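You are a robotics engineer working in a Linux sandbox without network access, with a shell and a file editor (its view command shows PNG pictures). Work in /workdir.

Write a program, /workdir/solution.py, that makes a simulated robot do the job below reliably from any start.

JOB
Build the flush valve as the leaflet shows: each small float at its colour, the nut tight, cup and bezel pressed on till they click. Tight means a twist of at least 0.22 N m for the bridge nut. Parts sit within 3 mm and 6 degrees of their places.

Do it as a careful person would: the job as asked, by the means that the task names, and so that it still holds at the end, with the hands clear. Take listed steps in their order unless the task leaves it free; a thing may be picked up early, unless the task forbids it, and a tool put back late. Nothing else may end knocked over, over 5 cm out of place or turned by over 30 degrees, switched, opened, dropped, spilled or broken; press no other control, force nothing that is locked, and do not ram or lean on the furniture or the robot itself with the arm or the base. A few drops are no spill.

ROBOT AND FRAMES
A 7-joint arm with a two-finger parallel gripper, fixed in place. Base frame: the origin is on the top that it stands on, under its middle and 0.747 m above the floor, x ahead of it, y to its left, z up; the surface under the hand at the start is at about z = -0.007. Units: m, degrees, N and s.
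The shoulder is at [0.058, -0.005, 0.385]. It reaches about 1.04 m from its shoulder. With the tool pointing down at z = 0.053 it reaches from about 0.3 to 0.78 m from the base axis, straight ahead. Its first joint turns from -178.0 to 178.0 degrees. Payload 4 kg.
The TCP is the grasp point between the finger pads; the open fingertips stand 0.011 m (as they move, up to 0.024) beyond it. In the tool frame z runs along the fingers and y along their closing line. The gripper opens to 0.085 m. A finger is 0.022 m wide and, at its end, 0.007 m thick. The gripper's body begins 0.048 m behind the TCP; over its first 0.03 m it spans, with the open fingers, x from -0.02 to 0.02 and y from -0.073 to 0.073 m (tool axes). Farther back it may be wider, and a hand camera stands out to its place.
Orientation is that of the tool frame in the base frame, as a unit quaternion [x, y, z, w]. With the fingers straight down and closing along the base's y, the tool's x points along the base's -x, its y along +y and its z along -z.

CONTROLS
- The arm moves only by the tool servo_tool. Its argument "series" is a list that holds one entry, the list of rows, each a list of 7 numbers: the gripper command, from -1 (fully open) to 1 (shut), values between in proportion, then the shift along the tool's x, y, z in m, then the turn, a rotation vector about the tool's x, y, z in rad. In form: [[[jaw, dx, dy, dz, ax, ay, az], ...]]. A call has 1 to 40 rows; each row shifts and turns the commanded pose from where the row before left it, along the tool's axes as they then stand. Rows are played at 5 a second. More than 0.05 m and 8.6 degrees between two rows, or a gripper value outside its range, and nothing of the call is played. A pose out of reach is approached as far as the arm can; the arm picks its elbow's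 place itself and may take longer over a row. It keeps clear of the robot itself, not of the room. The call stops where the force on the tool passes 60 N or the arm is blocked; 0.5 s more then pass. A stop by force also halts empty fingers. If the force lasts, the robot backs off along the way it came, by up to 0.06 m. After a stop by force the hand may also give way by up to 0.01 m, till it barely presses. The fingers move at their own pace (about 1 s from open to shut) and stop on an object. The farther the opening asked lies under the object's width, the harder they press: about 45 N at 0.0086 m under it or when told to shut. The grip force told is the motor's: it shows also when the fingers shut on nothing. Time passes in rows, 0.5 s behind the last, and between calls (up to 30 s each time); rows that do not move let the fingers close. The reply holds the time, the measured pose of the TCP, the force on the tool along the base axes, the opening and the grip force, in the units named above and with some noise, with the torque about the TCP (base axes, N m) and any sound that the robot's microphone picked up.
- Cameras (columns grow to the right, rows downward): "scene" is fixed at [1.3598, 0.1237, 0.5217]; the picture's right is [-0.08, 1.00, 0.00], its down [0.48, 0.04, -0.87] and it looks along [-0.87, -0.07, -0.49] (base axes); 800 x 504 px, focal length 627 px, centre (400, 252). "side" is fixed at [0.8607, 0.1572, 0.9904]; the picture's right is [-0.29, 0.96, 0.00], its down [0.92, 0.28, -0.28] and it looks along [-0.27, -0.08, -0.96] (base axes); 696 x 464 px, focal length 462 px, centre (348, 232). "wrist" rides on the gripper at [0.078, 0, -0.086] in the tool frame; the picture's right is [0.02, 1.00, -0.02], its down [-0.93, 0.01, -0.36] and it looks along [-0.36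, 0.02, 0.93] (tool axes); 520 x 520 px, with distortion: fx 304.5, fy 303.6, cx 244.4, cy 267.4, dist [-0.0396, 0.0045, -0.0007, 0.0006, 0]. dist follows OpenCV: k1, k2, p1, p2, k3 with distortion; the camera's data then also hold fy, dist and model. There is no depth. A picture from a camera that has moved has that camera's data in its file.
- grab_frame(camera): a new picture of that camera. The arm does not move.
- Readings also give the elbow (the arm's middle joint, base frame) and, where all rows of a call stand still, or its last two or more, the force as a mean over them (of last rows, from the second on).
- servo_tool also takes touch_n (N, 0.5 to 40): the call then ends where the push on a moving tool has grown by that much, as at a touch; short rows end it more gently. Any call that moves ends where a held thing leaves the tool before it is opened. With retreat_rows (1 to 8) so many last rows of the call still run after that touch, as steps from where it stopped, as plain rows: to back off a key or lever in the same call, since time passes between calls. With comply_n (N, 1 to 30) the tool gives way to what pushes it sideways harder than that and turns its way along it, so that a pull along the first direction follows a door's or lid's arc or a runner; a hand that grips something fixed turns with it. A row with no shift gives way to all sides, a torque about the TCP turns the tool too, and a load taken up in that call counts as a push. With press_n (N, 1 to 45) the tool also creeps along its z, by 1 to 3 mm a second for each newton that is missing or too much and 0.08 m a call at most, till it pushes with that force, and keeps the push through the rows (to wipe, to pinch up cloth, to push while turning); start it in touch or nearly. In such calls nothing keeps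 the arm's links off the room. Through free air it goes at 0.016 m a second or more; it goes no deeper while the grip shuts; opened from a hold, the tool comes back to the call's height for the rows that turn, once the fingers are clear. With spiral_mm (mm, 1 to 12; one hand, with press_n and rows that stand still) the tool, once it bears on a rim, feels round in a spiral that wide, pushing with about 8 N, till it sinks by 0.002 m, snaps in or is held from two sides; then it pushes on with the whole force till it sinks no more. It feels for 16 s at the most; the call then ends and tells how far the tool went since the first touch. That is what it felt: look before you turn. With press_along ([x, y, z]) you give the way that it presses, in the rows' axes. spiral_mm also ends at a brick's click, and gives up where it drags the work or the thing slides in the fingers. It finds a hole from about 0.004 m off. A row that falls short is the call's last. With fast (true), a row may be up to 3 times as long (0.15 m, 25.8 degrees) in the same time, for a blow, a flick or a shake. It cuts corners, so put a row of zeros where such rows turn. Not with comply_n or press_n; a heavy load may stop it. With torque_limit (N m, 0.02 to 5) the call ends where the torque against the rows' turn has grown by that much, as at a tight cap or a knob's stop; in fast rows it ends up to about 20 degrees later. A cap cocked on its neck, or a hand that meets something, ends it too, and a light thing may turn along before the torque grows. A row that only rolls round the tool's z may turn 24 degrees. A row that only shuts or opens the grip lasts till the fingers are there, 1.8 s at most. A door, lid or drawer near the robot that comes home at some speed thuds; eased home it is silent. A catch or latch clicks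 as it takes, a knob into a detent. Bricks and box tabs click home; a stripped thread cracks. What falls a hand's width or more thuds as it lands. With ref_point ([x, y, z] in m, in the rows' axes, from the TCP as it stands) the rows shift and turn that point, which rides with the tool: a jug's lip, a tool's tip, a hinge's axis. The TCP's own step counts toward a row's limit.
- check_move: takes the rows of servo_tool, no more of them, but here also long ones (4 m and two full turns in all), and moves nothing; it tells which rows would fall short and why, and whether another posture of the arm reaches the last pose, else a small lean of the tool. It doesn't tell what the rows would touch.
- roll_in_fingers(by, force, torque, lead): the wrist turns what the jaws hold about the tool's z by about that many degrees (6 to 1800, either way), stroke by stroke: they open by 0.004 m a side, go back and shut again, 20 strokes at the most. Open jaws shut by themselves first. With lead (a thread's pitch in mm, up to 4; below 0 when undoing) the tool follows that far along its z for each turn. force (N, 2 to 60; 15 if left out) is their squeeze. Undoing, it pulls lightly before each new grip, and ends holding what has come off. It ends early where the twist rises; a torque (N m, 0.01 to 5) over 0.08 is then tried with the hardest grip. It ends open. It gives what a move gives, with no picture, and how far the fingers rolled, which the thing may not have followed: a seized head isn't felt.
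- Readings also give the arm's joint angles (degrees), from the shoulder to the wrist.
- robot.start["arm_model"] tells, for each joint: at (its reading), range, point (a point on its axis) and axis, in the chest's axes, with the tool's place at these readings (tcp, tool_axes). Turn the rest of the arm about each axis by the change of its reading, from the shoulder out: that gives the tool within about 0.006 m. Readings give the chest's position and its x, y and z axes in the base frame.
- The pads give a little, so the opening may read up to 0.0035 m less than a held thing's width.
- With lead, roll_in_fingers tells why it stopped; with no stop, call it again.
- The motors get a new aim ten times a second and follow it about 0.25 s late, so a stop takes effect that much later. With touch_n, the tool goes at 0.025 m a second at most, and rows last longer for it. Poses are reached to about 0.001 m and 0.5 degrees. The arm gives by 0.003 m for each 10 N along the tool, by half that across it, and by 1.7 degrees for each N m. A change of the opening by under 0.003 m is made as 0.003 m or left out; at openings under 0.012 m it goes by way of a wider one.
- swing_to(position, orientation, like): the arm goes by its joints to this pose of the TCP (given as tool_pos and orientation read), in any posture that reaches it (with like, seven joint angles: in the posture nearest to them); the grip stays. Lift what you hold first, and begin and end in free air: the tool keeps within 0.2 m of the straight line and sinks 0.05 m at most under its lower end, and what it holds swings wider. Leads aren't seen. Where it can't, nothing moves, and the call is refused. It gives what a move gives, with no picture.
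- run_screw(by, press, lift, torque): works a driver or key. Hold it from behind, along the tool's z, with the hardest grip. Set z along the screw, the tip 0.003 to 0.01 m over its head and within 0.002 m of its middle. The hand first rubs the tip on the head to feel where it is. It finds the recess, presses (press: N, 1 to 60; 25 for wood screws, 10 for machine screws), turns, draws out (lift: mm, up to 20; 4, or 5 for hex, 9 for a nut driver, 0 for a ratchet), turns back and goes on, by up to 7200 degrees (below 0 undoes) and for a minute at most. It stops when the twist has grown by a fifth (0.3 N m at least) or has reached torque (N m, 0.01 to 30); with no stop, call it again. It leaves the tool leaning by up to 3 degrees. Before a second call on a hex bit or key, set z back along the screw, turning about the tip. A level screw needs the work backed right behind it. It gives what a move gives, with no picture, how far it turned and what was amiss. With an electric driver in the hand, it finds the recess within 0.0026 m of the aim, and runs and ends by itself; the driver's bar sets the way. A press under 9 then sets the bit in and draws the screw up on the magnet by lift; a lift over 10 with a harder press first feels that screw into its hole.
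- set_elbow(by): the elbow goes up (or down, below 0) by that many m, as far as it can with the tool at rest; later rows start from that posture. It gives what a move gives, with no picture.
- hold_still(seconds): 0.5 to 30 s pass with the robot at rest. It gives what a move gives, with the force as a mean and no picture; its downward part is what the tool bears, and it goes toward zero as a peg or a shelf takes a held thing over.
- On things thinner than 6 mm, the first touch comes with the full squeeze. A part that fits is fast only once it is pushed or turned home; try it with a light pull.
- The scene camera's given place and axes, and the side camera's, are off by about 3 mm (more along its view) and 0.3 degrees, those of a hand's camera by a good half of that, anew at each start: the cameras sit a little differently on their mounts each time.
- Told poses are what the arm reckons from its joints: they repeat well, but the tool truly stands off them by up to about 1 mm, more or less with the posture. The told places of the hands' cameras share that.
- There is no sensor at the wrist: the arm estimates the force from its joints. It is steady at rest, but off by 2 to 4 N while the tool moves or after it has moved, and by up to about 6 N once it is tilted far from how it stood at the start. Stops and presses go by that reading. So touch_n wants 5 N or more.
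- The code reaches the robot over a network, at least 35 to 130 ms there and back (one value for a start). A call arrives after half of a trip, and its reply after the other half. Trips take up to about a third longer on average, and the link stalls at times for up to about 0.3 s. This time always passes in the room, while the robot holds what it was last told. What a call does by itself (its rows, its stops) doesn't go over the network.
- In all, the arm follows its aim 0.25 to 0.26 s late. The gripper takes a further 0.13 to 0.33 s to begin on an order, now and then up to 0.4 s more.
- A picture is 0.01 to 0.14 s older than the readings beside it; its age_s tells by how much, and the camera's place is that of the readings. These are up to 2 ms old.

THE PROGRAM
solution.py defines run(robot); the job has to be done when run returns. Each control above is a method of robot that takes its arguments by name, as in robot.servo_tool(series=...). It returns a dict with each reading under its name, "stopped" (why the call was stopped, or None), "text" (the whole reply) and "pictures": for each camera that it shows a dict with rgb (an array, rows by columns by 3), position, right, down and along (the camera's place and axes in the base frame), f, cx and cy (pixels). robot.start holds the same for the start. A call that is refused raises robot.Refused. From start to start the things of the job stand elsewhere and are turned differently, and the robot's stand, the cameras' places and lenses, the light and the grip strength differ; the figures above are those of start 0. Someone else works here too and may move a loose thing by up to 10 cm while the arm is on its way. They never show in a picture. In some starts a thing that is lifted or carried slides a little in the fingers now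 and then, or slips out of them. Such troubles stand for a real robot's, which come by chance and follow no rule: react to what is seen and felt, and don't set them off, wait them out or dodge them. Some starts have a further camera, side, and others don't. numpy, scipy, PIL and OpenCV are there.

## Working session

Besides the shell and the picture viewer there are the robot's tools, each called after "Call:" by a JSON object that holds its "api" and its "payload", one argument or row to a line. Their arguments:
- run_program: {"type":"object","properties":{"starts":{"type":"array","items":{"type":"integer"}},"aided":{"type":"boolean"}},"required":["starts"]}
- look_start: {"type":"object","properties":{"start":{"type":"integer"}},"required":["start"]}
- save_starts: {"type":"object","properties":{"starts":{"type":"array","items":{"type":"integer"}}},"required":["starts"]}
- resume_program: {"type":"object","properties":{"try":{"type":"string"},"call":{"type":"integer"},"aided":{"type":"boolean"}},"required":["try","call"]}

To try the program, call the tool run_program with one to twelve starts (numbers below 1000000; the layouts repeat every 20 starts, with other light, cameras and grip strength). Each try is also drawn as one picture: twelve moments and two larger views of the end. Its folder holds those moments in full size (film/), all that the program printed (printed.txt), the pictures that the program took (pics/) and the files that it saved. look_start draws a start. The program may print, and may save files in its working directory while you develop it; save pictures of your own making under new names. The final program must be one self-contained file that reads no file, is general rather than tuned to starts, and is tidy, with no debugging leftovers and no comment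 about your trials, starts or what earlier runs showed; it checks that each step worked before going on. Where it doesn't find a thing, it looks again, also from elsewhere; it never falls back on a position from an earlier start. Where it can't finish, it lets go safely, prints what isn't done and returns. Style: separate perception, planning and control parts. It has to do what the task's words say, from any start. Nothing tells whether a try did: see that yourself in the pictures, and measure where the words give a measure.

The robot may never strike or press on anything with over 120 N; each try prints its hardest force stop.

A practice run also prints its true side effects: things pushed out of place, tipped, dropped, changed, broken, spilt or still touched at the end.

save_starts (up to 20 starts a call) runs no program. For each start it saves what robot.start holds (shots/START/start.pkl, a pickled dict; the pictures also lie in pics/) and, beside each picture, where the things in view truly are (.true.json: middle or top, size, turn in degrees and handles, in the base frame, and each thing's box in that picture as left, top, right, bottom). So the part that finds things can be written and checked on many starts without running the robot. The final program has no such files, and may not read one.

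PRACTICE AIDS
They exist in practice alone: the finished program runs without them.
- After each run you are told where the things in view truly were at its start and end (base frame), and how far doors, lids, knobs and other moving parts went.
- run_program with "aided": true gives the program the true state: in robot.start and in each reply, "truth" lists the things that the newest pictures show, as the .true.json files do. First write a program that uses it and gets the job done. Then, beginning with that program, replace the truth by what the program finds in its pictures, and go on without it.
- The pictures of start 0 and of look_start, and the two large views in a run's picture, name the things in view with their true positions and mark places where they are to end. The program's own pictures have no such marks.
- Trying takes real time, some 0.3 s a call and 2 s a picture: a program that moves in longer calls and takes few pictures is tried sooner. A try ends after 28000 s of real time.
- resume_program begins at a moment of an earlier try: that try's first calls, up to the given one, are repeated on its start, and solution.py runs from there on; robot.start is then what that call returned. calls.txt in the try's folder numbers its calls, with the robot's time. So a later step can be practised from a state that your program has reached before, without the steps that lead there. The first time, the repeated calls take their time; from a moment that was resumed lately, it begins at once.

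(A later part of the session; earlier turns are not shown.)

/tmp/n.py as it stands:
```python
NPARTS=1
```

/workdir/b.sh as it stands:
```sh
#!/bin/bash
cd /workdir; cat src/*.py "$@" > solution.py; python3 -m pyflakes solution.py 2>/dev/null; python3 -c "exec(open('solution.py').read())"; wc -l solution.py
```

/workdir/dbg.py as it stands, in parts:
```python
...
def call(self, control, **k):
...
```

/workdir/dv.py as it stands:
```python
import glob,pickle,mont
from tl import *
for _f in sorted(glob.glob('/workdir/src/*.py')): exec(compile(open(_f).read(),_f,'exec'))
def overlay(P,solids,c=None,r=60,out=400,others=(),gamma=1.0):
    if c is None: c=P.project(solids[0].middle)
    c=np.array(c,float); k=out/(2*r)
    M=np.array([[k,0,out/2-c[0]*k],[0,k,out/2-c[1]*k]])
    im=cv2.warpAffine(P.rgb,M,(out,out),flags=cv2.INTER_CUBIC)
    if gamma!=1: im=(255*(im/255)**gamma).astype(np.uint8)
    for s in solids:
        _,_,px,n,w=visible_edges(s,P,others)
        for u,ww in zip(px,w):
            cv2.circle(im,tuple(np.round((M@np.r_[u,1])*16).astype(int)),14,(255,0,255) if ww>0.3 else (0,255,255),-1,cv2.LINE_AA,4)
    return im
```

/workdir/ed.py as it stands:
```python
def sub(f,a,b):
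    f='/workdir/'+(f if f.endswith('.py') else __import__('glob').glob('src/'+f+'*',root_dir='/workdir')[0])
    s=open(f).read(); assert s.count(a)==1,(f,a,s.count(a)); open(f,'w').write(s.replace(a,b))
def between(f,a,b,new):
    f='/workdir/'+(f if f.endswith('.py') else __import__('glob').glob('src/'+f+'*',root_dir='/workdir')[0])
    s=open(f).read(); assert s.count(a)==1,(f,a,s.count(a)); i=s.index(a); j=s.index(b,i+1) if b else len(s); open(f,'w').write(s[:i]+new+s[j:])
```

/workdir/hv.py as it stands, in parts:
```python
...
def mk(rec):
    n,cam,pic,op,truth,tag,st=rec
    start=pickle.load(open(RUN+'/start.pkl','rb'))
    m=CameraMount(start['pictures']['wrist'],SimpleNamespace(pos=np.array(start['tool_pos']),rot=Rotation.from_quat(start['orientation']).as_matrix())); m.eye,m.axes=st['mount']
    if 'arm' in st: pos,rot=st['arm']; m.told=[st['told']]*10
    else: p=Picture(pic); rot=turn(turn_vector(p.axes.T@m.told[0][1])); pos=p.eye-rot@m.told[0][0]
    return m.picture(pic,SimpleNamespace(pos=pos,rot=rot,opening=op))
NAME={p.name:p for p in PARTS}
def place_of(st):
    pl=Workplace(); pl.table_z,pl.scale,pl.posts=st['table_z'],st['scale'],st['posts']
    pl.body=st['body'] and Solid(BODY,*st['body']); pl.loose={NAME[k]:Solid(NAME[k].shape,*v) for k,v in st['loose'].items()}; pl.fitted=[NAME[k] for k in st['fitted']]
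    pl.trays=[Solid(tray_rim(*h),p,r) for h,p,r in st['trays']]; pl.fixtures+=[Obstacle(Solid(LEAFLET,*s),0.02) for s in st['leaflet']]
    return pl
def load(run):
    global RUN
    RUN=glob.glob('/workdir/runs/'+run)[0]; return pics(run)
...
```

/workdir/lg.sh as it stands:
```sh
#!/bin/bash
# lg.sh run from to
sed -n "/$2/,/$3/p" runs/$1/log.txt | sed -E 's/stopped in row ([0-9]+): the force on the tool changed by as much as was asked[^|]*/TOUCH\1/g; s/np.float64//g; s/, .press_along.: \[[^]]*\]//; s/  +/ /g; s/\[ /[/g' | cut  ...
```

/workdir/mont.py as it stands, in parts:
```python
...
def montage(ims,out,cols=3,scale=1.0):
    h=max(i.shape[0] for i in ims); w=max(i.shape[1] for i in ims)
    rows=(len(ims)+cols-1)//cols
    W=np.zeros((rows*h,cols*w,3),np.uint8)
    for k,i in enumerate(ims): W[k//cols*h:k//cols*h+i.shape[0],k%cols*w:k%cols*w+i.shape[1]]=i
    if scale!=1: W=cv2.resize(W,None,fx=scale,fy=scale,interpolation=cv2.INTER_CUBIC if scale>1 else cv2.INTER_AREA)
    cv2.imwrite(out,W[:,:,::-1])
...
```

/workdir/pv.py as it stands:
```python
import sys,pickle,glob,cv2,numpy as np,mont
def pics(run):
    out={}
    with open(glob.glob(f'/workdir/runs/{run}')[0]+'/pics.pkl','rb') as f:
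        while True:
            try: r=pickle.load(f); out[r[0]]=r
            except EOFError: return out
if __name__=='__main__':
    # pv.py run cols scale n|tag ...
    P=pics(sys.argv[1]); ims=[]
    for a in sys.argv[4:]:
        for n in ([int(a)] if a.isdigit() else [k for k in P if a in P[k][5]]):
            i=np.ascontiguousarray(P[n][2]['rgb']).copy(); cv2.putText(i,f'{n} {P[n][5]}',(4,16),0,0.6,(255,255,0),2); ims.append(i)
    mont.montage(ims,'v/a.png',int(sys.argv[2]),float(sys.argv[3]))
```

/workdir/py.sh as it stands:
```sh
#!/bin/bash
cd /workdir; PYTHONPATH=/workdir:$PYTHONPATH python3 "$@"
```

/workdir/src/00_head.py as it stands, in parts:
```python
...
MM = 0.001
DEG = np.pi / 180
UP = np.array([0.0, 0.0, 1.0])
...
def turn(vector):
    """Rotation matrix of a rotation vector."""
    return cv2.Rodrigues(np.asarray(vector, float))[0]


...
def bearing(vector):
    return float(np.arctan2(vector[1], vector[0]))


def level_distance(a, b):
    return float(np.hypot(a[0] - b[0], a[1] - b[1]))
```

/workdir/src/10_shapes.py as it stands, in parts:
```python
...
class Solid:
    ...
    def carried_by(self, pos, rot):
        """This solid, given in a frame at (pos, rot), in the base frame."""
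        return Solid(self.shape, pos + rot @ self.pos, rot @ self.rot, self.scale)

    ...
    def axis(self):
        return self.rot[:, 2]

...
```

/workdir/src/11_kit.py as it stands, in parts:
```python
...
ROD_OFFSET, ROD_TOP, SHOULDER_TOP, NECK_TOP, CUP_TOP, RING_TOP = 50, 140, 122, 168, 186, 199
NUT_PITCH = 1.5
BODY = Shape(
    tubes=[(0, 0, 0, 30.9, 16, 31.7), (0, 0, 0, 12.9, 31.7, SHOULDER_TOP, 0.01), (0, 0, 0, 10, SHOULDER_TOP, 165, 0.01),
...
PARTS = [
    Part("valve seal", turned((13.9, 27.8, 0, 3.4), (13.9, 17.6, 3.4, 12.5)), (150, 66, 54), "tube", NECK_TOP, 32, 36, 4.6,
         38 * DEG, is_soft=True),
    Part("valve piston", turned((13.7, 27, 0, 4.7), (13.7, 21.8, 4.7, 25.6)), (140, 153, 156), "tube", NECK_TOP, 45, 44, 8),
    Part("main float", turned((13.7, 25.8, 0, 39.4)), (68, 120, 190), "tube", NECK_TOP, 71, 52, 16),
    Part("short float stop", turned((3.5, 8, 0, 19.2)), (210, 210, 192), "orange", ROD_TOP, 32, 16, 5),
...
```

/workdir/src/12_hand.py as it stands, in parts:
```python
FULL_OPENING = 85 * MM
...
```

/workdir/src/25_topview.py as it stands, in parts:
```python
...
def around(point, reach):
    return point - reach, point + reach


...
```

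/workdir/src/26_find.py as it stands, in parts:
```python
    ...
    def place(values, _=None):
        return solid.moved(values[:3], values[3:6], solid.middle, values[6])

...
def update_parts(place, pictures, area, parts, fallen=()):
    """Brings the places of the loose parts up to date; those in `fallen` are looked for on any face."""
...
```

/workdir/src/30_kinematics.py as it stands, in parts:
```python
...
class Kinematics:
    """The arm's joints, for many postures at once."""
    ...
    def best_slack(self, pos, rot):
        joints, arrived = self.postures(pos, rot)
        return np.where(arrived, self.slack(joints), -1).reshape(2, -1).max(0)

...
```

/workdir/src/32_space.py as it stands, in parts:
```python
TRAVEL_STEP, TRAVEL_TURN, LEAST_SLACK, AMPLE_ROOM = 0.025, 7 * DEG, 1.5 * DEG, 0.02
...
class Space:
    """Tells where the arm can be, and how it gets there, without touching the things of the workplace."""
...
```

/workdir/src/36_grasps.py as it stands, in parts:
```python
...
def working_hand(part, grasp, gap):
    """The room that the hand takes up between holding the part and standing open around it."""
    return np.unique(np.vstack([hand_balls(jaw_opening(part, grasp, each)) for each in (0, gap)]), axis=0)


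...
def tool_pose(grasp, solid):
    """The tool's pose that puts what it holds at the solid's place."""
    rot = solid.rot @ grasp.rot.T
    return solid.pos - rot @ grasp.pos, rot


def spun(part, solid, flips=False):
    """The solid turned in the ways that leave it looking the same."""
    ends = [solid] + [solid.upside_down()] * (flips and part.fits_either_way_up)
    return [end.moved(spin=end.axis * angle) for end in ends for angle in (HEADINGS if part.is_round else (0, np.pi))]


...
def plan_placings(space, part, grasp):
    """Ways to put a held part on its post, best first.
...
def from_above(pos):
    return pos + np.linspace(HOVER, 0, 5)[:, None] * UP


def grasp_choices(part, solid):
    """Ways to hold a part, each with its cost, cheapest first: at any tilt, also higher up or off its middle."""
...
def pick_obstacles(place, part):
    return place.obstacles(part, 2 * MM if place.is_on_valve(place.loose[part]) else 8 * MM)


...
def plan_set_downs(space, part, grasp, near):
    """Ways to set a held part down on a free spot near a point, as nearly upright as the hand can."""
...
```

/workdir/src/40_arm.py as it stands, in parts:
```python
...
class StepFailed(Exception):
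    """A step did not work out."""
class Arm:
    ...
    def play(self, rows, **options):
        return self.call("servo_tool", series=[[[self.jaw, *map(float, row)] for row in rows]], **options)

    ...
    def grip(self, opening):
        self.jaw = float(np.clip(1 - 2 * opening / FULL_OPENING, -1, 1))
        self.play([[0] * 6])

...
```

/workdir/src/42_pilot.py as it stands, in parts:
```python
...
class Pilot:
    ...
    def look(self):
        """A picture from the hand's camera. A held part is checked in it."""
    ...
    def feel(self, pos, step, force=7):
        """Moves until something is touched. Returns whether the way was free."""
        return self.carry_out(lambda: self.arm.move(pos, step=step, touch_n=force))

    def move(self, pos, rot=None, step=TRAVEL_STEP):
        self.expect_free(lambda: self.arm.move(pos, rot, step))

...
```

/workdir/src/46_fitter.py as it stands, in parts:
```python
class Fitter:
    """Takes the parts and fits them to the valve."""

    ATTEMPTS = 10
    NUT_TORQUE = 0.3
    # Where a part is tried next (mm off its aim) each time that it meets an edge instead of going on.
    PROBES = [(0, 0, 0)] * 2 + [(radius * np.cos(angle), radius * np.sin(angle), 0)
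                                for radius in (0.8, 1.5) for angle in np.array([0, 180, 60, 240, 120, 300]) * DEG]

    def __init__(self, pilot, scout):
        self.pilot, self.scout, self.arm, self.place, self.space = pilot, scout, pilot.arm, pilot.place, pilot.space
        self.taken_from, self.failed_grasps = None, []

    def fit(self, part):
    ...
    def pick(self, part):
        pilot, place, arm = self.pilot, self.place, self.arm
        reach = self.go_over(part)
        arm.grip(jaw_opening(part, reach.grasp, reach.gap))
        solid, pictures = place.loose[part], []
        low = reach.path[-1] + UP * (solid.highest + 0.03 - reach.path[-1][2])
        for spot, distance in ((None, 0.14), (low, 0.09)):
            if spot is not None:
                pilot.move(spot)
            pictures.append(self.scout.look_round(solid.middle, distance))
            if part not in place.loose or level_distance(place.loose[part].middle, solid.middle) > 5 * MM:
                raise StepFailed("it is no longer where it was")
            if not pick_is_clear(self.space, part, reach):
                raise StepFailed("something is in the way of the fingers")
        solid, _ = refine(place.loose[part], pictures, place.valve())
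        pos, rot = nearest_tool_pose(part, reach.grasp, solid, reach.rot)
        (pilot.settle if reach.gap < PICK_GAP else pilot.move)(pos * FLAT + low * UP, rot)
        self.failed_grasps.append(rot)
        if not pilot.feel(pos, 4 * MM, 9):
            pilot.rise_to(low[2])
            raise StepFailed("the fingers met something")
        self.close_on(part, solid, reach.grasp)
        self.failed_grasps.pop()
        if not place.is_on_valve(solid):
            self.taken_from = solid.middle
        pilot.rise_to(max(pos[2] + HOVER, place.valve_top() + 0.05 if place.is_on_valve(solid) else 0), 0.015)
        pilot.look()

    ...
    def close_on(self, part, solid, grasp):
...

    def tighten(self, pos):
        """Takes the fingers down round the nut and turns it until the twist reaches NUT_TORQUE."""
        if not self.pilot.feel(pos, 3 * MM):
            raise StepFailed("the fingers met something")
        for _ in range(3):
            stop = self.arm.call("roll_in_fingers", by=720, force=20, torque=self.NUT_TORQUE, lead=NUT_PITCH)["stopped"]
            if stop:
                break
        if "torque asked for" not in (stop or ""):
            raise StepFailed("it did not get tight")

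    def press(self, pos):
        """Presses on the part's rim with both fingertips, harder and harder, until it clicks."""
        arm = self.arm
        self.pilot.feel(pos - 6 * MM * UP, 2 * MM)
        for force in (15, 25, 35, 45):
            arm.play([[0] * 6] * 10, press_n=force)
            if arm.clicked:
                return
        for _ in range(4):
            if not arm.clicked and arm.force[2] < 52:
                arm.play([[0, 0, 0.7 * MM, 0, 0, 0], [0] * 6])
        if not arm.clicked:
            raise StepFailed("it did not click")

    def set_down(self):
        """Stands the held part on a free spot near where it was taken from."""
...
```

Call:
{"api": "resume_program", "payload": {
  "try": "028_start39",
  "call": 350,
  "aided": true
}}

```text
start 39: the program ran to its end; ended at 913 s after 38 calls; force stops 0; side effects: the hand isn't clear of flush base; picture: runs/033_start39/film.png
truly, at the start (base frame, m): flush valve body middle [0.389, 0.286, 0.071], turned 9.0 degrees; valve seal middle [0.503, 0.026, 0.002], turned 98.0 degrees; valve piston middle [0.464, 0.112, 0.009], turned 10.0 degrees; main float middle [0.441, 0.642, 0.015], turned -103.0 degrees; long float stop middle [0.364, 0.087, 0.018], turned -158.0 degrees; half flush float middle [0.319, 0.117, 0.009], turned -79.0 degrees; short float stop middle [0.428, 0.146, 0.006], turned -109.0 degrees; full flush float middle [0.317, 0.017, 0.009], turned -86.0 degrees; valve bridge middle [0.365, 0.63, 0.001], turned -106.0 degrees; ring button middle [0.485, 0.519, 0.009], turned -152.0 degrees; centre button middle [0.519, 0.546, 0.012], turned -47.0 degrees; bridge nut middle [0.402, 0.527, 0.003], turned -141.0 degrees; button cup middle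 [0.408, 0.004, 0.01], turned -118.0 degrees; button bezel middle [0.521, 0.626, 0.003], turned 85.0 degrees; float tray middle [0.415, 0.063, -0.002], turned 98.0 degrees; yellow t-shirt middle [0.266, -0.164, 0.024], its own corners (two of the hem, then the upper outer ends) [[0.264, -0.084, -0.006], [0.271, -0.157, -0.006], [0.166, -0.209, -0.007], [0.345, -0.111, -0.007]], the middle of its top edge [0.241, -0.246, -0.003], 20% lying open
truly, at the end (base frame, m): flush valve body middle [0.388, 0.285, 0.071], turned -22.0 degrees; valve seal middle [0.388, 0.285, 0.028], turned 118.0 degrees; valve piston middle [0.388, 0.285, 0.047], turned 9.0 degrees; main float middle [0.388, 0.286, 0.077], turned 172.0 degrees; long float stop middle [0.344, 0.303, 0.044], turned 165.0 degrees; half flush float middle [0.344, 0.303, 0.078], turned -120.0 degrees; short float stop middle [0.431, 0.268, 0.032], turned -82.0 degrees; full flush float middle [0.432, 0.268, 0.054], turned -123.0 degrees; valve bridge middle [0.388, 0.285, 0.111], turned 159.0 degrees; ring button middle [0.485, 0.519, 0.009], turned -152.0 degrees; centre button middle [0.519, 0.546, 0.012], turned -47.0 degrees; bridge nut middle [0.388, 0.285, 0.121], turned -70.0 degrees; button cup middle [0.408, 0.004, 0.01], turned -118.0 degrees; button bezel middle [0.521, 0.626, 0.003], turned 85.0 degrees; flush valve leaflet middle [0.147, 0.385, 0.125], turned 92.0 degrees; float tray middle [0.415, 0.063, -0.002], turned 98.0 degrees
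undo (-36.0, 8.0) -0.28
undo (-28.0, 8.0) -0.12
undo (-20.0, 8.0) -0.12
undo (-12.0, 8.0) -0.01
undo (-4.0, 8.0) -0.04
60 0.04 rolled 17.0 2 the twist at the wrist rose to the torque asked for (-32.0, 8.0) 
60 0.07 rolled 2.0 2 the twist at the wrist rose to the torque asked for (-35.0, 8.0) 
60 0.1 rolled 1.0 2 the twist at the wrist rose to the torque asked for (-36.0, 8.0) 
60 0.15 rolled 1.0 2 the twist at the wrist rose to the torque asked for (-37.0, 8.0) 
60 0.2 rolled 2.0 2 the twist at the wrist rose to the torque asked for (-38.0, 8.0) 
60 0.25 rolled 1.0 2 the twist at the wrist rose to the torque asked for (-41.0, 8.0) 
20 0.3 rolled 1.0 2 the twist at the wrist rose to the torque asked for (-41.0, 8.0) 
20 0.35 rolled 1.0 2 the twist at the wrist rose to the torque asked for (-44.0, 8.0) 
20 0.4 rolled 1.0 2 the twist at the wrist rose to the torque asked for (-45.0, 7.0) 
20 0.5 rolled 1.0 2 the twist at the wrist rose to the torque asked for (-45.0, 4.0) 
20 0.6 rolled 20.0 1  (-47.0, -9.0) 
20 0.8 rolled 20.0 1  (-48.0, -22.0)
```

```bash
cd /workdir && cat > /tmp/e.py <<'EOF'
from ed import *
between('46','    def tighten(self, pos):','    def press(self, pos):','''    def tighten(self, pos):
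        """Takes the fingers down round the nut, runs it down its thread and tightens it.

        The valve stands loose, so only short turns are made with a twist that might take it along.
        """
        if not self.pilot.feel(pos, 3 * MM):
            raise StepFailed("the fingers met something")
        for degrees, torque in ((720, 0.7 * TIGHT_TORQUE), (12, 1.25 * TIGHT_TORQUE)):
            if not any(self.twist(degrees, torque) for _ in range(3)):
                raise StepFailed("it did not get tight")
        self.twist(6, 1.7 * TIGHT_TORQUE)

    def twist(self, degrees, torque):
        """Turns the nut on. Returns whether the twist reached the torque."""
        stop = self.arm.call("roll_in_fingers", by=degrees, force=20, torque=torque, lead=NUT_PITCH)["stopped"]
        if stop and "twist" not in stop:
            raise StepFailed(f"the turning was stopped ({stop})")
        return "torque asked for" in (stop or "")

''')
sub('46','    NUT_TORQUE = 0.3\n','')
sub('11','NUT_PITCH = 1.5\n','NUT_PITCH, TIGHT_TORQUE = 1.5, 0.22\n')
EOF
./py.sh /tmp/e.py
cat > xdrop.py <<'EOF'
_put = Fitter.put; _dropped = set(); _rng = [None]
def put(self, part):
    if part not in _dropped and PARTS.index(part) in DROP:
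        _dropped.add(part); arm = self.arm
        _rng[0] = _rng[0] or np.random.default_rng(int(self.place.scale * 1e6) % 100000)
        rng = _rng[0]; p0, r0, jaw = arm.aim_pos, arm.aim_rot, arm.jaw
        tilt = np.arcsin(r0[2, 0])
        rot = turn(r0[:, 1] * rng.uniform(15, 50) * DEG * (1 if tilt < 5 * DEG else -1)) @ r0
        if abs(np.arcsin(rot[2, 0])) > 52 * DEG: rot = r0 @ rot.T @ r0
        arm.move(p0 - UP * rng.uniform(0.0, 0.03), rot); arm.grip(FULL_OPENING); arm.jaw = jaw; arm.play([[0] * 6]); arm.move(p0, r0)
        try: self.pilot.look()
        finally:
            t = TRUTH[part.name]; print('DROP', part.name, 'tilt', t['tilt'], 'moved %.0f' % (level_distance(t['centre'], self.taken_from) / MM), _n[0])
    return _put(self, part)
Fitter.put = put
_fit3 = Fitter.fit
def fit3(self, part):
    try: _fit3(self, part)
    except StepFailed as e:
        print('GAVE UP', part.name, e)
        if self.pilot.hold: self.set_down()
        if part not in self.place.fitted: self.place.fitted.append(part)
        raise
Fitter.fit = fit3
EOF
echo "DROP=range(13)" > /tmp/n.py; ./b.sh dbg.py xdrop.py /tmp/n.py
```

```text
2147 solution.py
```

Call:
{"api": "run_program", "payload": {
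  "starts": [49,50,51,52],
  "aided": true
}}

```text
start 49: the program ran to its end; ended at 2061 s after 595 calls; force stops 0; side effects: none; picture: runs/034_start49/film.png
truly, at the start (base frame, m): flush valve body middle [0.531, 0.042, 0.077], turned 120.0 degrees; valve seal middle [0.825, -0.114, 0.003], turned 138.0 degrees; valve piston middle [0.317, 0.281, 0.01], turned 72.0 degrees; main float middle [0.747, -0.195, 0.017], turned 71.0 degrees; long float stop middle [0.47, 0.243, 0.02], turned -12.0 degrees; half flush float middle [0.645, -0.174, 0.011], turned -14.0 degrees; short float stop middle [0.698, -0.08, 0.007], turned -67.0 degrees; full flush float middle [0.707, -0.236, 0.011], turned 49.0 degrees; valve bridge middle [0.257, 0.243, 0.001], turned 101.0 degrees; ring button middle [0.409, 0.212, 0.01], turned -139.0 degrees; centre button middle [0.702, -0.162, 0.014], turned -42.0 degrees; bridge nut middle [0.341, 0.192, 0.004], turned 21.0 degrees; button cup middle [0.739, -0.064, 0.012], turned -165.0 degrees; button bezel middle [0.426, 0.329, 0.004], turned -85.0 degrees; button tray middle [0.348, 0.26, -0.002], turned 101.0 degrees; flush valve leaflet middle [0.327, -0.16, 0.125], turned 134.0 degrees
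truly, at the end (base frame, m): flush valve body middle [0.531, 0.042, 0.077], turned 120.0 degrees; valve seal middle [0.53, 0.042, 0.031], turned 134.0 degrees; valve piston middle [0.264, 0.306, 0.016], turned 54.0 degrees; main float middle [0.747, -0.195, 0.017], turned 71.0 degrees; long float stop middle [0.47, 0.243, 0.02], turned -12.0 degrees; half flush float middle [0.645, -0.174, 0.011], turned -14.0 degrees; short float stop middle [0.698, -0.08, 0.007], turned -67.0 degrees; full flush float middle [0.707, -0.236, 0.011], turned 49.0 degrees; valve bridge middle [0.255, 0.243, 0.001], turned 103.0 degrees; ring button middle [0.409, 0.212, 0.01], turned -139.0 degrees; centre button middle [0.702, -0.162, 0.014], turned -42.0 degrees; bridge nut middle [0.341, 0.192, 0.004], turned 21.0 degrees; button cup middle [0.739, -0.064, 0.012], turned -165.0 degrees; button bezel middle [0.426, 0.329, 0.004], turned -85.0 degrees; flush valve leaflet middle [0.327, -0.16, 0.125], turned 134.0 degrees
DROP valve seal tilt 0 moved 18 37
valve seal: it slipped out of the fingers #37; trying again
DROP valve piston tilt 15 moved 58 89
valve piston: it slipped out of the fingers #89; trying again
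valve piston: it is not on its post #146; trying again
valve piston: it is not on its post #202; trying again
valve piston: it is not on its post #258; trying again
valve piston: it is not on its post #314; trying again
valve piston: it is not on its post #370; trying again
valve piston: it is not on its post #426; trying again
valve piston: it is not on its post #482; trying again
valve piston: it is not on its post #538; trying again
GAVE UP valve piston it is not on its post #594
Stopped: it is not on its post #594. Not done: valve piston, main float, short float stop, long float stop, full flush float, half flush float, valve bridge, bridge nut, button cup, ring button, centre button, button bezel.

start 50: the program ran to its end; ended at 784 s after 405 calls; force stops 0; side effects: none; picture: runs/034_start50/film.png
truly, at the start (base frame, m): flush valve body middle [0.454, 0.333, 0.086], turned -139.0 degrees; valve seal middle [0.47, 0.028, 0.01], turned 88.0 degrees; valve piston middle [0.464, 0.113, 0.017], turned -130.0 degrees; main float middle [0.378, 0.047, 0.024], turned 134.0 degrees; long float stop middle [0.483, 0.578, 0.027], turned -19.0 degrees; half flush float middle [0.291, 0.131, 0.018], turned -22.0 degrees; short float stop middle [0.388, 0.16, 0.014], turned -45.0 degrees; full flush float middle [0.317, 0.048, 0.018], turned 40.0 degrees; valve bridge middle [0.291, 0.619, 0.008], turned 97.0 degrees; ring button middle [0.429, 0.531, 0.017], turned -33.0 degrees; centre button middle [0.353, 0.09, 0.021], turned -179.0 degrees; bridge nut middle [0.374, 0.523, 0.011], turned 84.0 degrees; button cup middle [0.355, 0.627, 0.019], turned -137.0 degrees; button bezel middle [0.466, 0.685, 0.011], turned -65.0 degrees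; flush valve leaflet middle [0.13, 0.434, 0.132], turned 96.0 degrees; button tray middle [0.393, 0.605, 0.005], turned 95.0 degrees
truly, at the end (base frame, m): 
DROP valve seal tilt 0 moved 23 39
valve seal: it slipped out of the fingers #39; trying again
valve seal: the valve is no longer where it was #60; trying again
DROP valve piston tilt 0 moved 46 96
valve piston: it slipped out of the fingers #96; trying again
DROP main float tilt 90 moved 67 149
main float: it slipped out of the fingers #149; trying again
DROP short float stop tilt 180 moved 52 225
short float stop: it slipped out of the fingers #225; trying again
DROP long float stop tilt 0 moved 1 279
long float stop: it slipped out of the fingers #279; trying again
long float stop: there is no room for the hand #284; trying again
long float stop: there is no room for the hand #288; trying again
long float stop: there is no room for the hand #292; trying again
long float stop: there is no room for the hand #296; trying again
long float stop: it has to be taken another way #320; trying again
long float stop: it has to be taken another way #341; trying again
long float stop: it has to be taken another way #362; trying again
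long float stop: it has to be taken another way #383; trying again
GAVE UP long float stop it has to be taken another way #404
Stopped: it has to be taken another way #404. Not done: long float stop, full flush float, half flush float, valve bridge, bridge nut, button cup, ring button, centre button, button bezel.

start 51: the program ran to its end; ended at 360 s after 163 calls; force stops 0; side effects: none; picture: runs/034_start51/film.png
truly, at the start (base frame, m): flush valve body middle [0.628, 0.019, 0.076], turned 115.0 degrees; valve seal middle [0.85, -0.186, 0.005], turned 131.0 degrees; valve piston middle [0.794, -0.095, 0.012], turned 91.0 degrees; main float middle [0.402, 0.139, 0.018], turned -28.0 degrees; long float stop middle [0.703, -0.198, 0.021], turned 162.0 degrees; half flush float middle [0.724, -0.283, 0.013], turned 39.0 degrees; short float stop middle [0.705, -0.153, 0.009], turned 62.0 degrees; full flush float middle [0.642, -0.217, 0.013], turned 155.0 degrees; valve bridge middle [0.342, 0.091, 0.003], turned -42.0 degrees; ring button middle [0.499, 0.14, 0.012], turned -2.0 degrees; centre button middle [0.533, 0.202, 0.016], turned 59.0 degrees; bridge nut middle [0.442, 0.063, 0.006], turned 128.0 degrees; button cup middle [0.776, -0.23, 0.014], turned 111.0 degrees; button bezel middle [0.48, 0.209, 0.006], turned 121.0 degrees; button tray middle [0.43, 0.138, 0.001], turned 131.0 degrees; flush valve leaflet middle [0.386, -0.244, 0.128], turned 135.0 degrees
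truly, at the end (base frame, m): flush valve body middle [0.628, 0.019, 0.076], turned 115.0 degrees; valve seal middle [0.627, 0.018, 0.032], turned 93.0 degrees; valve piston middle [0.793, -0.143, 0.023], turned 4.0 degrees; main float middle [0.402, 0.139, 0.018], turned -28.0 degrees; long float stop middle [0.703, -0.198, 0.021], turned 162.0 degrees; half flush float middle [0.724, -0.283, 0.013], turned 39.0 degrees; short float stop middle [0.691, -0.165, 0.007], turned 131.0 degrees; full flush float middle [0.642, -0.217, 0.013], turned 155.0 degrees; valve bridge middle [0.342, 0.091, 0.003], turned -42.0 degrees; ring button middle [0.499, 0.14, 0.012], turned -2.0 degrees; centre button middle [0.533, 0.202, 0.016], turned 59.0 degrees; bridge nut middle [0.442, 0.063, 0.006], turned 128.0 degrees; button cup middle [0.776, -0.23, 0.014], turned 111.0 degrees; button bezel middle [0.48, 0.209, 0.006], turned 121.0 degrees; flush valve leaflet middle [0.386, -0.244, 0.128], turned 135.0 degrees
LETGO valve seal 30
DROP valve seal tilt 0 moved 1 38
valve seal: it slipped out of the fingers #42; trying again
DROP valve piston tilt 180 moved 74 107
valve piston: it slipped out of the fingers #107; trying again
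valve piston: it has to be taken another way #129; trying again
valve piston: there is no room for the hand #134; trying again
valve piston: there is no room for the hand #138; trying again
valve piston: there is no room for the hand #142; trying again
valve piston: there is no room for the hand #146; trying again
valve piston: there is no room for the hand #150; trying again
valve piston: there is no room for the hand #154; trying again
valve piston: there is no room for the hand #158; trying again
GAVE UP valve piston there is no room for the hand #162
Stopped: there is no room for the hand #162. Not done: valve piston, main float, short float stop, long float stop, full flush float, half flush float, valve bridge, bridge nut, button cup, ring button, centre button, button bezel.

start 52: the program ran to its end; ended at 711 s after 395 calls; force stops 0; side effects: none; picture: runs/034_start52/film.png
truly, at the start (base frame, m): flush valve body middle [0.562, -0.006, 0.076], turned 42.0 degrees; valve seal middle [0.85, -0.116, 0.007], turned 140.0 degrees; valve piston middle [0.779, -0.045, 0.013], turned 148.0 degrees; main float middle [0.361, 0.224, 0.02], turned 93.0 degrees; long float stop middle [0.453, 0.232, 0.023], turned -56.0 degrees; half flush float middle [0.727, -0.244, 0.014], turned 50.0 degrees; short float stop middle [0.723, -0.116, 0.011], turned 27.0 degrees; full flush float middle [0.681, -0.163, 0.014], turned 131.0 degrees; valve bridge middle [0.304, 0.18, 0.006], turned -51.0 degrees; ring button middle [0.426, 0.19, 0.013], turned -54.0 degrees; centre button middle [0.721, -0.146, 0.017], turned -33.0 degrees; bridge nut middle [0.393, 0.131, 0.008], turned -109.0 degrees; button cup middle [0.789, -0.165, 0.015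], turned -125.0 degrees; button bezel middle [0.405, 0.29, 0.008], turned 144.0 degrees; button tray middle [0.382, 0.208, 0.003], turned 122.0 degrees
truly, at the end (base frame, m): flush valve body middle [0.562, -0.006, 0.076], turned 42.0 degrees; valve seal middle [0.562, -0.007, 0.034], turned 49.0 degrees; valve piston middle [0.561, -0.006, 0.052], turned -124.0 degrees; main float middle [0.561, -0.007, 0.083], turned 57.0 degrees; long float stop middle [0.453, 0.232, 0.023], turned -56.0 degrees; half flush float middle [0.727, -0.244, 0.014], turned 50.0 degrees; short float stop middle [0.781, -0.056, 0.009], turned 90.0 degrees; full flush float middle [0.681, -0.163, 0.014], turned 131.0 degrees; valve bridge middle [0.304, 0.18, 0.006], turned -51.0 degrees; ring button middle [0.426, 0.19, 0.013], turned -54.0 degrees; centre button middle [0.721, -0.146, 0.017], turned -33.0 degrees; bridge nut middle [0.393, 0.131, 0.008], turned -109.0 degrees; button cup middle [0.789, -0.165, 0.015], turned -125.0 degrees; button bezel middle [0.405, 0.29, 0.008], turned 144.0 degrees; flush valve leaflet middle [0.351, -0.167, 0.13], turned 139.0 degrees
valve seal: the fingers did not close on it #31; trying again
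DROP valve seal tilt 0 moved 6 48
valve seal: it slipped out of the fingers #48; trying again
DROP valve piston tilt 14 moved 51 99
valve piston: it slipped out of the fingers #99; trying again
DROP main float tilt 180 moved 160 151
main float: it slipped out of the fingers #151; trying again
DROP short float stop tilt 90 moved 106 205
short float stop: it slipped out of the fingers #205; trying again
short float stop: it has to be taken another way #226; trying again
short float stop: it has to be taken another way #247; trying again
short float stop: it has to be taken another way #268; trying again
short float stop: it has to be taken another way #289; trying again
short float stop: it has to be taken another way #310; trying again
short float stop: it has to be taken another way #331; trying again
short float stop: it has to be taken another way #352; trying again
short float stop: it has to be taken another way #373; trying again
GAVE UP short float stop it has to be taken another way #394
Stopped: it has to be taken another way #394. Not done: short float stop, long float stop, full flush float, half flush float, valve bridge, bridge nut, button cup, ring button, centre button, button bezel.
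```

```bash
cd /workdir && cat > mp.py <<'EOF'
# mp.py cols scale run:n,n ...
import sys,cv2,numpy as np,mont
from pv import pics
ims=[]
for a in sys.argv[3:]:
    run,ns=a.split(':'); P=pics(run)
    for n in ns.split(','):
        n=min(k for k in P if k>=int(n)); i=np.ascontiguousarray(P[n][2]['rgb']).copy(); cv2.putText(i,f'{run[-2:]} {n} {P[n][5]}',(4,16),0,0.6,(255,255,0),2); ims.append(i)
mont.montage(ims,'v/a.png',int(sys.argv[1]),float(sys.argv[2]))
EOF
./py.sh mp.py 3 0.85 034_start49:90 034_start50:280,298 034_start51:130 034_start52:206,213; ./lg.sh 034_start50 "#279 " "#321 " 150 | grep -vE "servo|^body" | head -40; ./lg.sh 034_start52 "#205 " "#227 " 150 | grep -vE "servo|^body"
```

```text
 #279 hold_ seconds=2 p [480.7 575.3 129.4] e [-0. -0.1 -0.4] F [1.2 0.4 0.6] Mz -0.1 w 6.7/0 
FAILED it slipped out of the fingers
travel n=50 cost 0.7 tilt 10 gap 0 q [32. 69. -60. 52. 49. 73. 31.]
 #282 picture search long float stop t=556
travel n=57 cost 0.4 tilt 20 gap 0 q [17. 68. -61. 66. 49. 56. 20.]
 #284 picture search long float stop t=558
parts seen 6 known 8 missing ['centre button'] [('long float stop', 'TRUE d[14.1 61.5 9.9] tilt 0')]
FAILED there is no room for the hand
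travel n=71 cost 0.5 tilt 10 gap 0 q [24. 68. -64. 60. 50. 74. 46.]
 #286 picture search long float stop t=563
travel n=73 cost 0.7 tilt 10 gap 0 q [44. 56. -29. 64. 36. 66. -91.]
 #288 picture search long float stop t=569
parts seen 6 known 8 missing ['centre button'] [('long float stop', 'TRUE d[14.2 62. 9.3] tilt 0')]
FAILED there is no room for the hand
travel n=71 cost 0.8 tilt 10 gap 0 q [24. 68. -64. 60. 50. 73. 46.]
 #290 picture search long float stop t=576
travel n=74 cost 0.7 tilt 10 gap 0 q [44. 56. -28. 63. 36. 66. -91.]
 #292 picture search long float stop t=582
parts seen 6 known 8 missing ['centre button'] [('long float stop', 'TRUE d[14.1 62.1 10.1] tilt 0')]
FAILED there is no room for the hand
travel n=71 cost 0.8 tilt 10 gap 0 q [24. 68. -64. 60. 51. 73. 45.]
 #294 picture search long float stop t=589
travel n=74 cost 0.7 tilt 10 gap 0 q [44. 56. -29. 64. 36. 66. -91.]
 #296 picture search long float stop t=594
parts seen 6 known 8 missing ['centre button'] [('long float stop', 'TRUE d[14.2 61.9 10.6] tilt 0')]
FAILED there is no room for the hand
travel n=71 cost 0.8 tilt 10 gap 0 q [24. 68. -64. 60. 50. 73. 46.]
 #298 picture search long float stop t=602
travel n=74 cost 0.7 tilt 10 gap 0 q [44. 56. -29. 64. 37. 66. -91.]
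 #300 picture search long float stop t=608
parts seen 6 known 8 missing ['centre button'] [('long float stop', 'TRUE d[14.1 61.8 9.9] tilt 0')]
travel n=1 cost 17.0 tilt 20 gap 2 q [16. 68. -54. 79. 49. 40. -10.]
 #303 picture pick long float stop t=617
parts seen 5 known 8 missing ['centre button'] [('long float stop', 'TRUE d[14.4 62. 9.9] tilt 0')]
 #305 picture pick long float stop t=619
parts seen 2 known 8 missing ['centre button'] [('long float stop', 'TRUE d[14.3 61.9 9.9] tilt 0')]
 #313 picture close_on long float stop t=632
 #315 picture pick long float stop t=634
hold True sup 0.99/0.99 TRUE d[13.6 62.3 -69.3] tilt 0
FAILED there is no room for the hand
 #205 hold_ seconds=2 p [724.3 -110.6 114.1] e [-0.1 -0.2 -0.2] F [0.9 -0.6 -0.5] Mz 0.07 w 6.4/0 
FAILED it slipped out of the fingers
travel n=65 cost 1.2 tilt 10 gap 0 q [-8. 60. 22. 51. -30. 74. 103.]
 #208 picture search short float stop t=383
travel n=69 cost 0.6 tilt 10 gap 0 q [18. 65. 60. 60. -46. 72. -45.]
 #210 picture search short float stop t=388
parts seen 5 known 10 missing [] []
travel n=20 cost 8.0 tilt -19 gap 6 q [-2. 75. 43. 44. -69. 71. -52.]
 #213 picture pick short float stop t=396
parts seen 1 known 10 missing [] []
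 #215 picture pick short float stop t=398
parts seen 1 known 10 missing [] []
 #219 picture close_on short float stop t=403
 #221 picture pick short float stop t=405
hold True sup 0.75/0.80 TRUE d[0.7 0.1 -0.2] tilt 90
FAILED there is no room for the hand
travel n=31 cost 17.4 tilt -20 gap 0 q [10. 70. 52. 64. -74. 63. -101.]
felt True part at [127.2 -200.4 12.4]
FAILED it has to be taken another way
```

View /workdir/v/a.png

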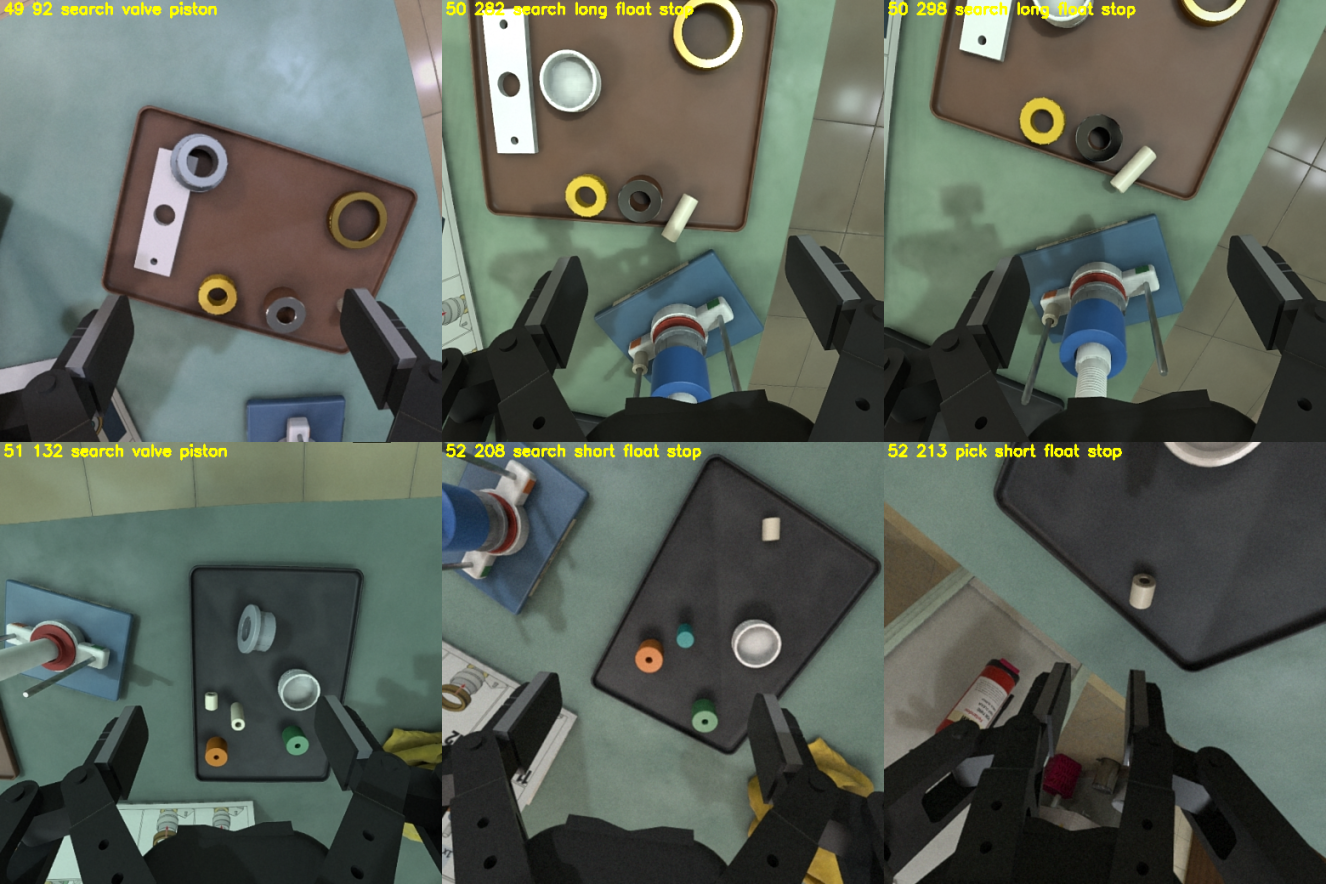

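```bash
cd /workdir && cat > /tmp/e.py <<'EOF'
from ed import *
sub('46','self.close_on(part, solid, reach.grasp)','self.close_on(part, reach.grasp.carried_by(pos, rot), reach.grasp)')
EOF
./py.sh /tmp/e.py; cat > r1.py <<'EOF'
from hv import *
import hv,time
np.set_printoptions(precision=1,suppress=True)
def setup(run,ns,name):
    R=load(run); P=[mk(R[n]) for n in ns]; pl=place_of(R[ns[-1]][6]); part=NAME[name]
    sp=Space(Kinematics(pickle.load(open(hv.RUN+'/start.pkl','rb'))),pl)
    spot=np.mean([p.eye for p in P],0); t=time.time()
    update_parts(pl,P,around(spot,0.22),[p for p in PARTS if p not in pl.fitted],fallen=[part]); print('update %.1fs'%(time.time()-t))
    return R,P,pl,part,sp
def why(sp,part):
    pl=sp.place; solid=pl.loose[part]; print('middle',solid.middle/MM,'lean %.0f'%(solid.lean/DEG),'axis bearing %.0f'%(bearing(solid.axis)/DEG))
    for cost,grasp in grasp_choices(part,solid):
        poses=[tool_pose(grasp,e) for e in spun(part,solid,flips=solid.lean>45*DEG)]
        paths=np.array([from_above(p) for p,r in poses]); rots=np.array([r for p,r in poses])
        room=sp.room(paths,rots[:,None],working_hand(part,grasp,2*MM),pick_obstacles(pl,part))
        slack=np.min([sp.kinematics.best_slack(paths[:,s],rots) for s in range(5)],0)
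        pp=plan_placings(sp,part,grasp); sd=plan_set_downs(sp,part,grasp,solid.middle)
        print('grasp tilt %.0f'%(np.arctan2(grasp.axis[0],-grasp.axis[2])/DEG),'above table',(room>-1).sum(),'room',(room>0).sum(),'reach',(slack>LEAST_SLACK).sum(),'both',((room>0)&(slack>LEAST_SLACK)).sum(),'placings',len(pp),pp and round(pp[0].cost,1),'setdowns',len(sd),sd and round(sd[0].cost,1))
if __name__=='__main__':
    R,P,pl,part,sp=setup('034_start51',[132,134],'valve piston'); print(R[134][4]['valve piston']); why(sp,part)
    R,P,pl,part,sp=setup('034_start50',[282,284],'long float stop'); why(sp,part)
EOF
./py.sh r1.py; ./lg.sh 034_start51 "#107 " "#130 " 150 | grep -vE "^body" | cut -c1-130
```

```text
update 5.0s
{'name': 'valve piston', 'centre': [0.793, -0.143, 0.023], 'size': [0.052, 0.052, 0.025], 'yaw': 4.0, 'tilt': 104, 'foot_top_z': [-0.014, 0.06]}
middle [ 792.5 -142.6   21.7] lean 104 axis bearing -60
grasp tilt -55 above table 3 room 2 reach 0 both 0 placings 28 2.9 setdowns 101 0.7
grasp tilt -50 above table 3 room 1 reach 0 both 0 placings 28 3.0 setdowns 45 -0.2
grasp tilt -45 above table 3 room 1 reach 0 both 0 placings 28 2.5 setdowns 49 -0.1
grasp tilt -35 above table 1 room 0 reach 0 both 0 placings 38 2.8 setdowns 41 -1.3
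grasp tilt 50 above table 0 room 0 reach 0 both 0 placings 28 3.0 setdowns 48 -1.1
grasp tilt 55 above table 3 room 2 reach 0 both 0 placings 24 3.4 setdowns 94 -0.9
grasp tilt 60 above table 3 room 2 reach 0 both 0 placings 22 3.2 setdowns 86 -0.1
grasp tilt 65 above table 4 room 3 reach 0 both 0 placings 20 2.0 setdowns 91 0.7
grasp tilt 70 above table 5 room 4 reach 0 both 0 placings 12 1.3 setdowns 88 1.6
update 3.3s
middle [468.9 516.5  17.1] lean 103 axis bearing 69
grasp tilt -55 above table 12 room 2 reach 15 both 0 placings 12 6.5 setdowns 70 0.5
grasp tilt -50 above table 11 room 1 reach 17 both 0 placings 14 6.5 setdowns 30 -0.3
grasp tilt -45 above table 11 room 1 reach 19 both 0 placings 18 6.4 setdowns 32 -1.0
grasp tilt -35 above table 10 room 0 reach 20 both 0 placings 28 6.3 setdowns 35 -1.1
grasp tilt 50 above table 7 room 0 reach 17 both 0 placings 11 7.5 setdowns 37 -0.9
grasp tilt 55 above table 11 room 1 reach 15 both 0 placings 9 6.8 setdowns 105 -0.6
grasp tilt 60 above table 12 room 2 reach 14 both 0 placings 9 6.6 setdowns 105 -0.4
grasp tilt 65 above table 12 room 2 reach 14 both 0 placings 8 6.2 setdowns 110 -0.1
grasp tilt 70 above table 12 room 1 reach 11 both 0 placings 8 6.0 setdowns 80 0.9
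 #107 hold_ seconds=2 p [786.2 -94.9 111.4] e [0.4 -0. 0.8] F [-0.4 0.6 0. ] Mz -0.26 w 33.5/0 
FAILED it slipped out of the fingers
 #108 servo p [762.3 -23.5 183.9] e [-0.8 -0.7 0.6] F [-1.1 0.8 2.3] Mz -0.2 w 33.5/0 
travel n=45 cost 0.6 tilt 20 gap 0 q [15. 55. 27. 67. -16. 44. -22.]
 #109 servo p [762.3 -23.4 184.1] e [-0.8 -0.6 0.8] F [-1. 0.6 2.2] Mz -0.2 w 85.3/0 
 #110 picture search valve piston t=234
 #111 servo p [745.8 -155.8 184. ] e [-0.4 -1. 0.7] F [-0.6 0. 1.1] Mz -0.19 w 85.3/0 
travel n=46 cost 0.5 tilt 20 gap 0 q [-19. 54. -3. 66. -13. 43. 41.]
 #112 picture search valve piston t=236
parts seen 4 known 11 missing ['short float stop'] []
 #113 servo p [725.9 -134.3 102.6] e [0.5 -0.9 0.3] F [0. 0.4 0.2] Mz -0.32 w 85.3/0 
travel n=19 cost 30.6 tilt 55 gap 6 q [-3. 62. -3. 104. -36. -45. 12.]
 #114 servo p [725.8 -134.3 102.4] e [0.4 -0.9 0.1] F [0. 0.4 0.1] Mz -0.32 w 64.0/0 
 #115 picture pick valve piston t=247
parts seen 3 known 11 missing ['short float stop'] []
 #116 servo p [725.4 -133.5 53.5] e [-0. -0.1 -0. ] F [0.8 0.5 1.3] Mz -0.45 w 64.0/0 
 #117 picture pick valve piston t=249
parts seen 4 known 11 missing ['short float stop'] []
 #118 servo p [725.4 -133.6 53.9] e [-0.3 -0.3 0.4] F [0.8 0.6 1.3] Mz -0.45 w 64.0/0 
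 #119 servo touch_n=9 p [726. -133.9 22. ] e [0.3 -0.6 0.4] F [-1. -0.1 0.5] Mz -0.09 w 64.0/0 
 #120 servo p [725.9 -133.7 22. ] e [0.2 -0.4 0.4] F [-1. 0.3 0.6] Mz -0.1 w 51.6/42 
 #121 picture close_on valve piston t=254
 #122 servo p [726. -133.7 101.6] e [0.3 -0.4 0. ] F [-0.5 0.3 0.6] Mz -0.47 w 51.6/42 
 #123 picture pick valve piston t=257
hold True sup 0.73/0.88 TRUE d[0.3 -0.5 1. ] tilt 180
FAILED there is no room for the hand
 #124 servo p [757.6 -123.4 195.3] e [0.4 -0.9 0.2] F [-0.2 -0.1 -1.3] Mz -0.18 w 51.6/42 
 #125 servo p [786.8 -127.7 114.4] e [-0.1 -0.4 0.4] F [1.3 -0.3 0.9] Mz -0.26 w 51.6/41 
travel n=22 cost 18.4 tilt -35 gap 0 q [1. 66. -4. 60. 49. 47. 86.]
 #126 servo p [786.6 -127.1 53.5] e [-0.3 0.2 -0.5] F [0.9 0.1 1.9] Mz -0.28 w 51.6/41 
 #127 servo touch_n=7 p [787.3 -127.8 31.4] e [0.4 -0.5 0.4] F [1.2 -0.2 3. ] Mz -0.04 w 51.6/42 
felt True part at [-207.1 -85.7 29.5]
 #128 servo p [787.1 -127.5 31. ] e [0.2 -0.2 0. ] F [0.8 0.1 2.2] Mz -0.03 w 64.3/0 
 #129 servo p [787.2 -128.3 113.4] e [0.3 -1. -0.6] F [0.1 -1. 1.4] Mz -0.04 w 64.3/0 
FAILED it has to be taken another way
 #130 servo p [757.3 -132.1 191.8] e [-0.5 -1. -0.6] F [-0.7 0.4 2.4] Mz -0.1 w 64.3/0 
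```

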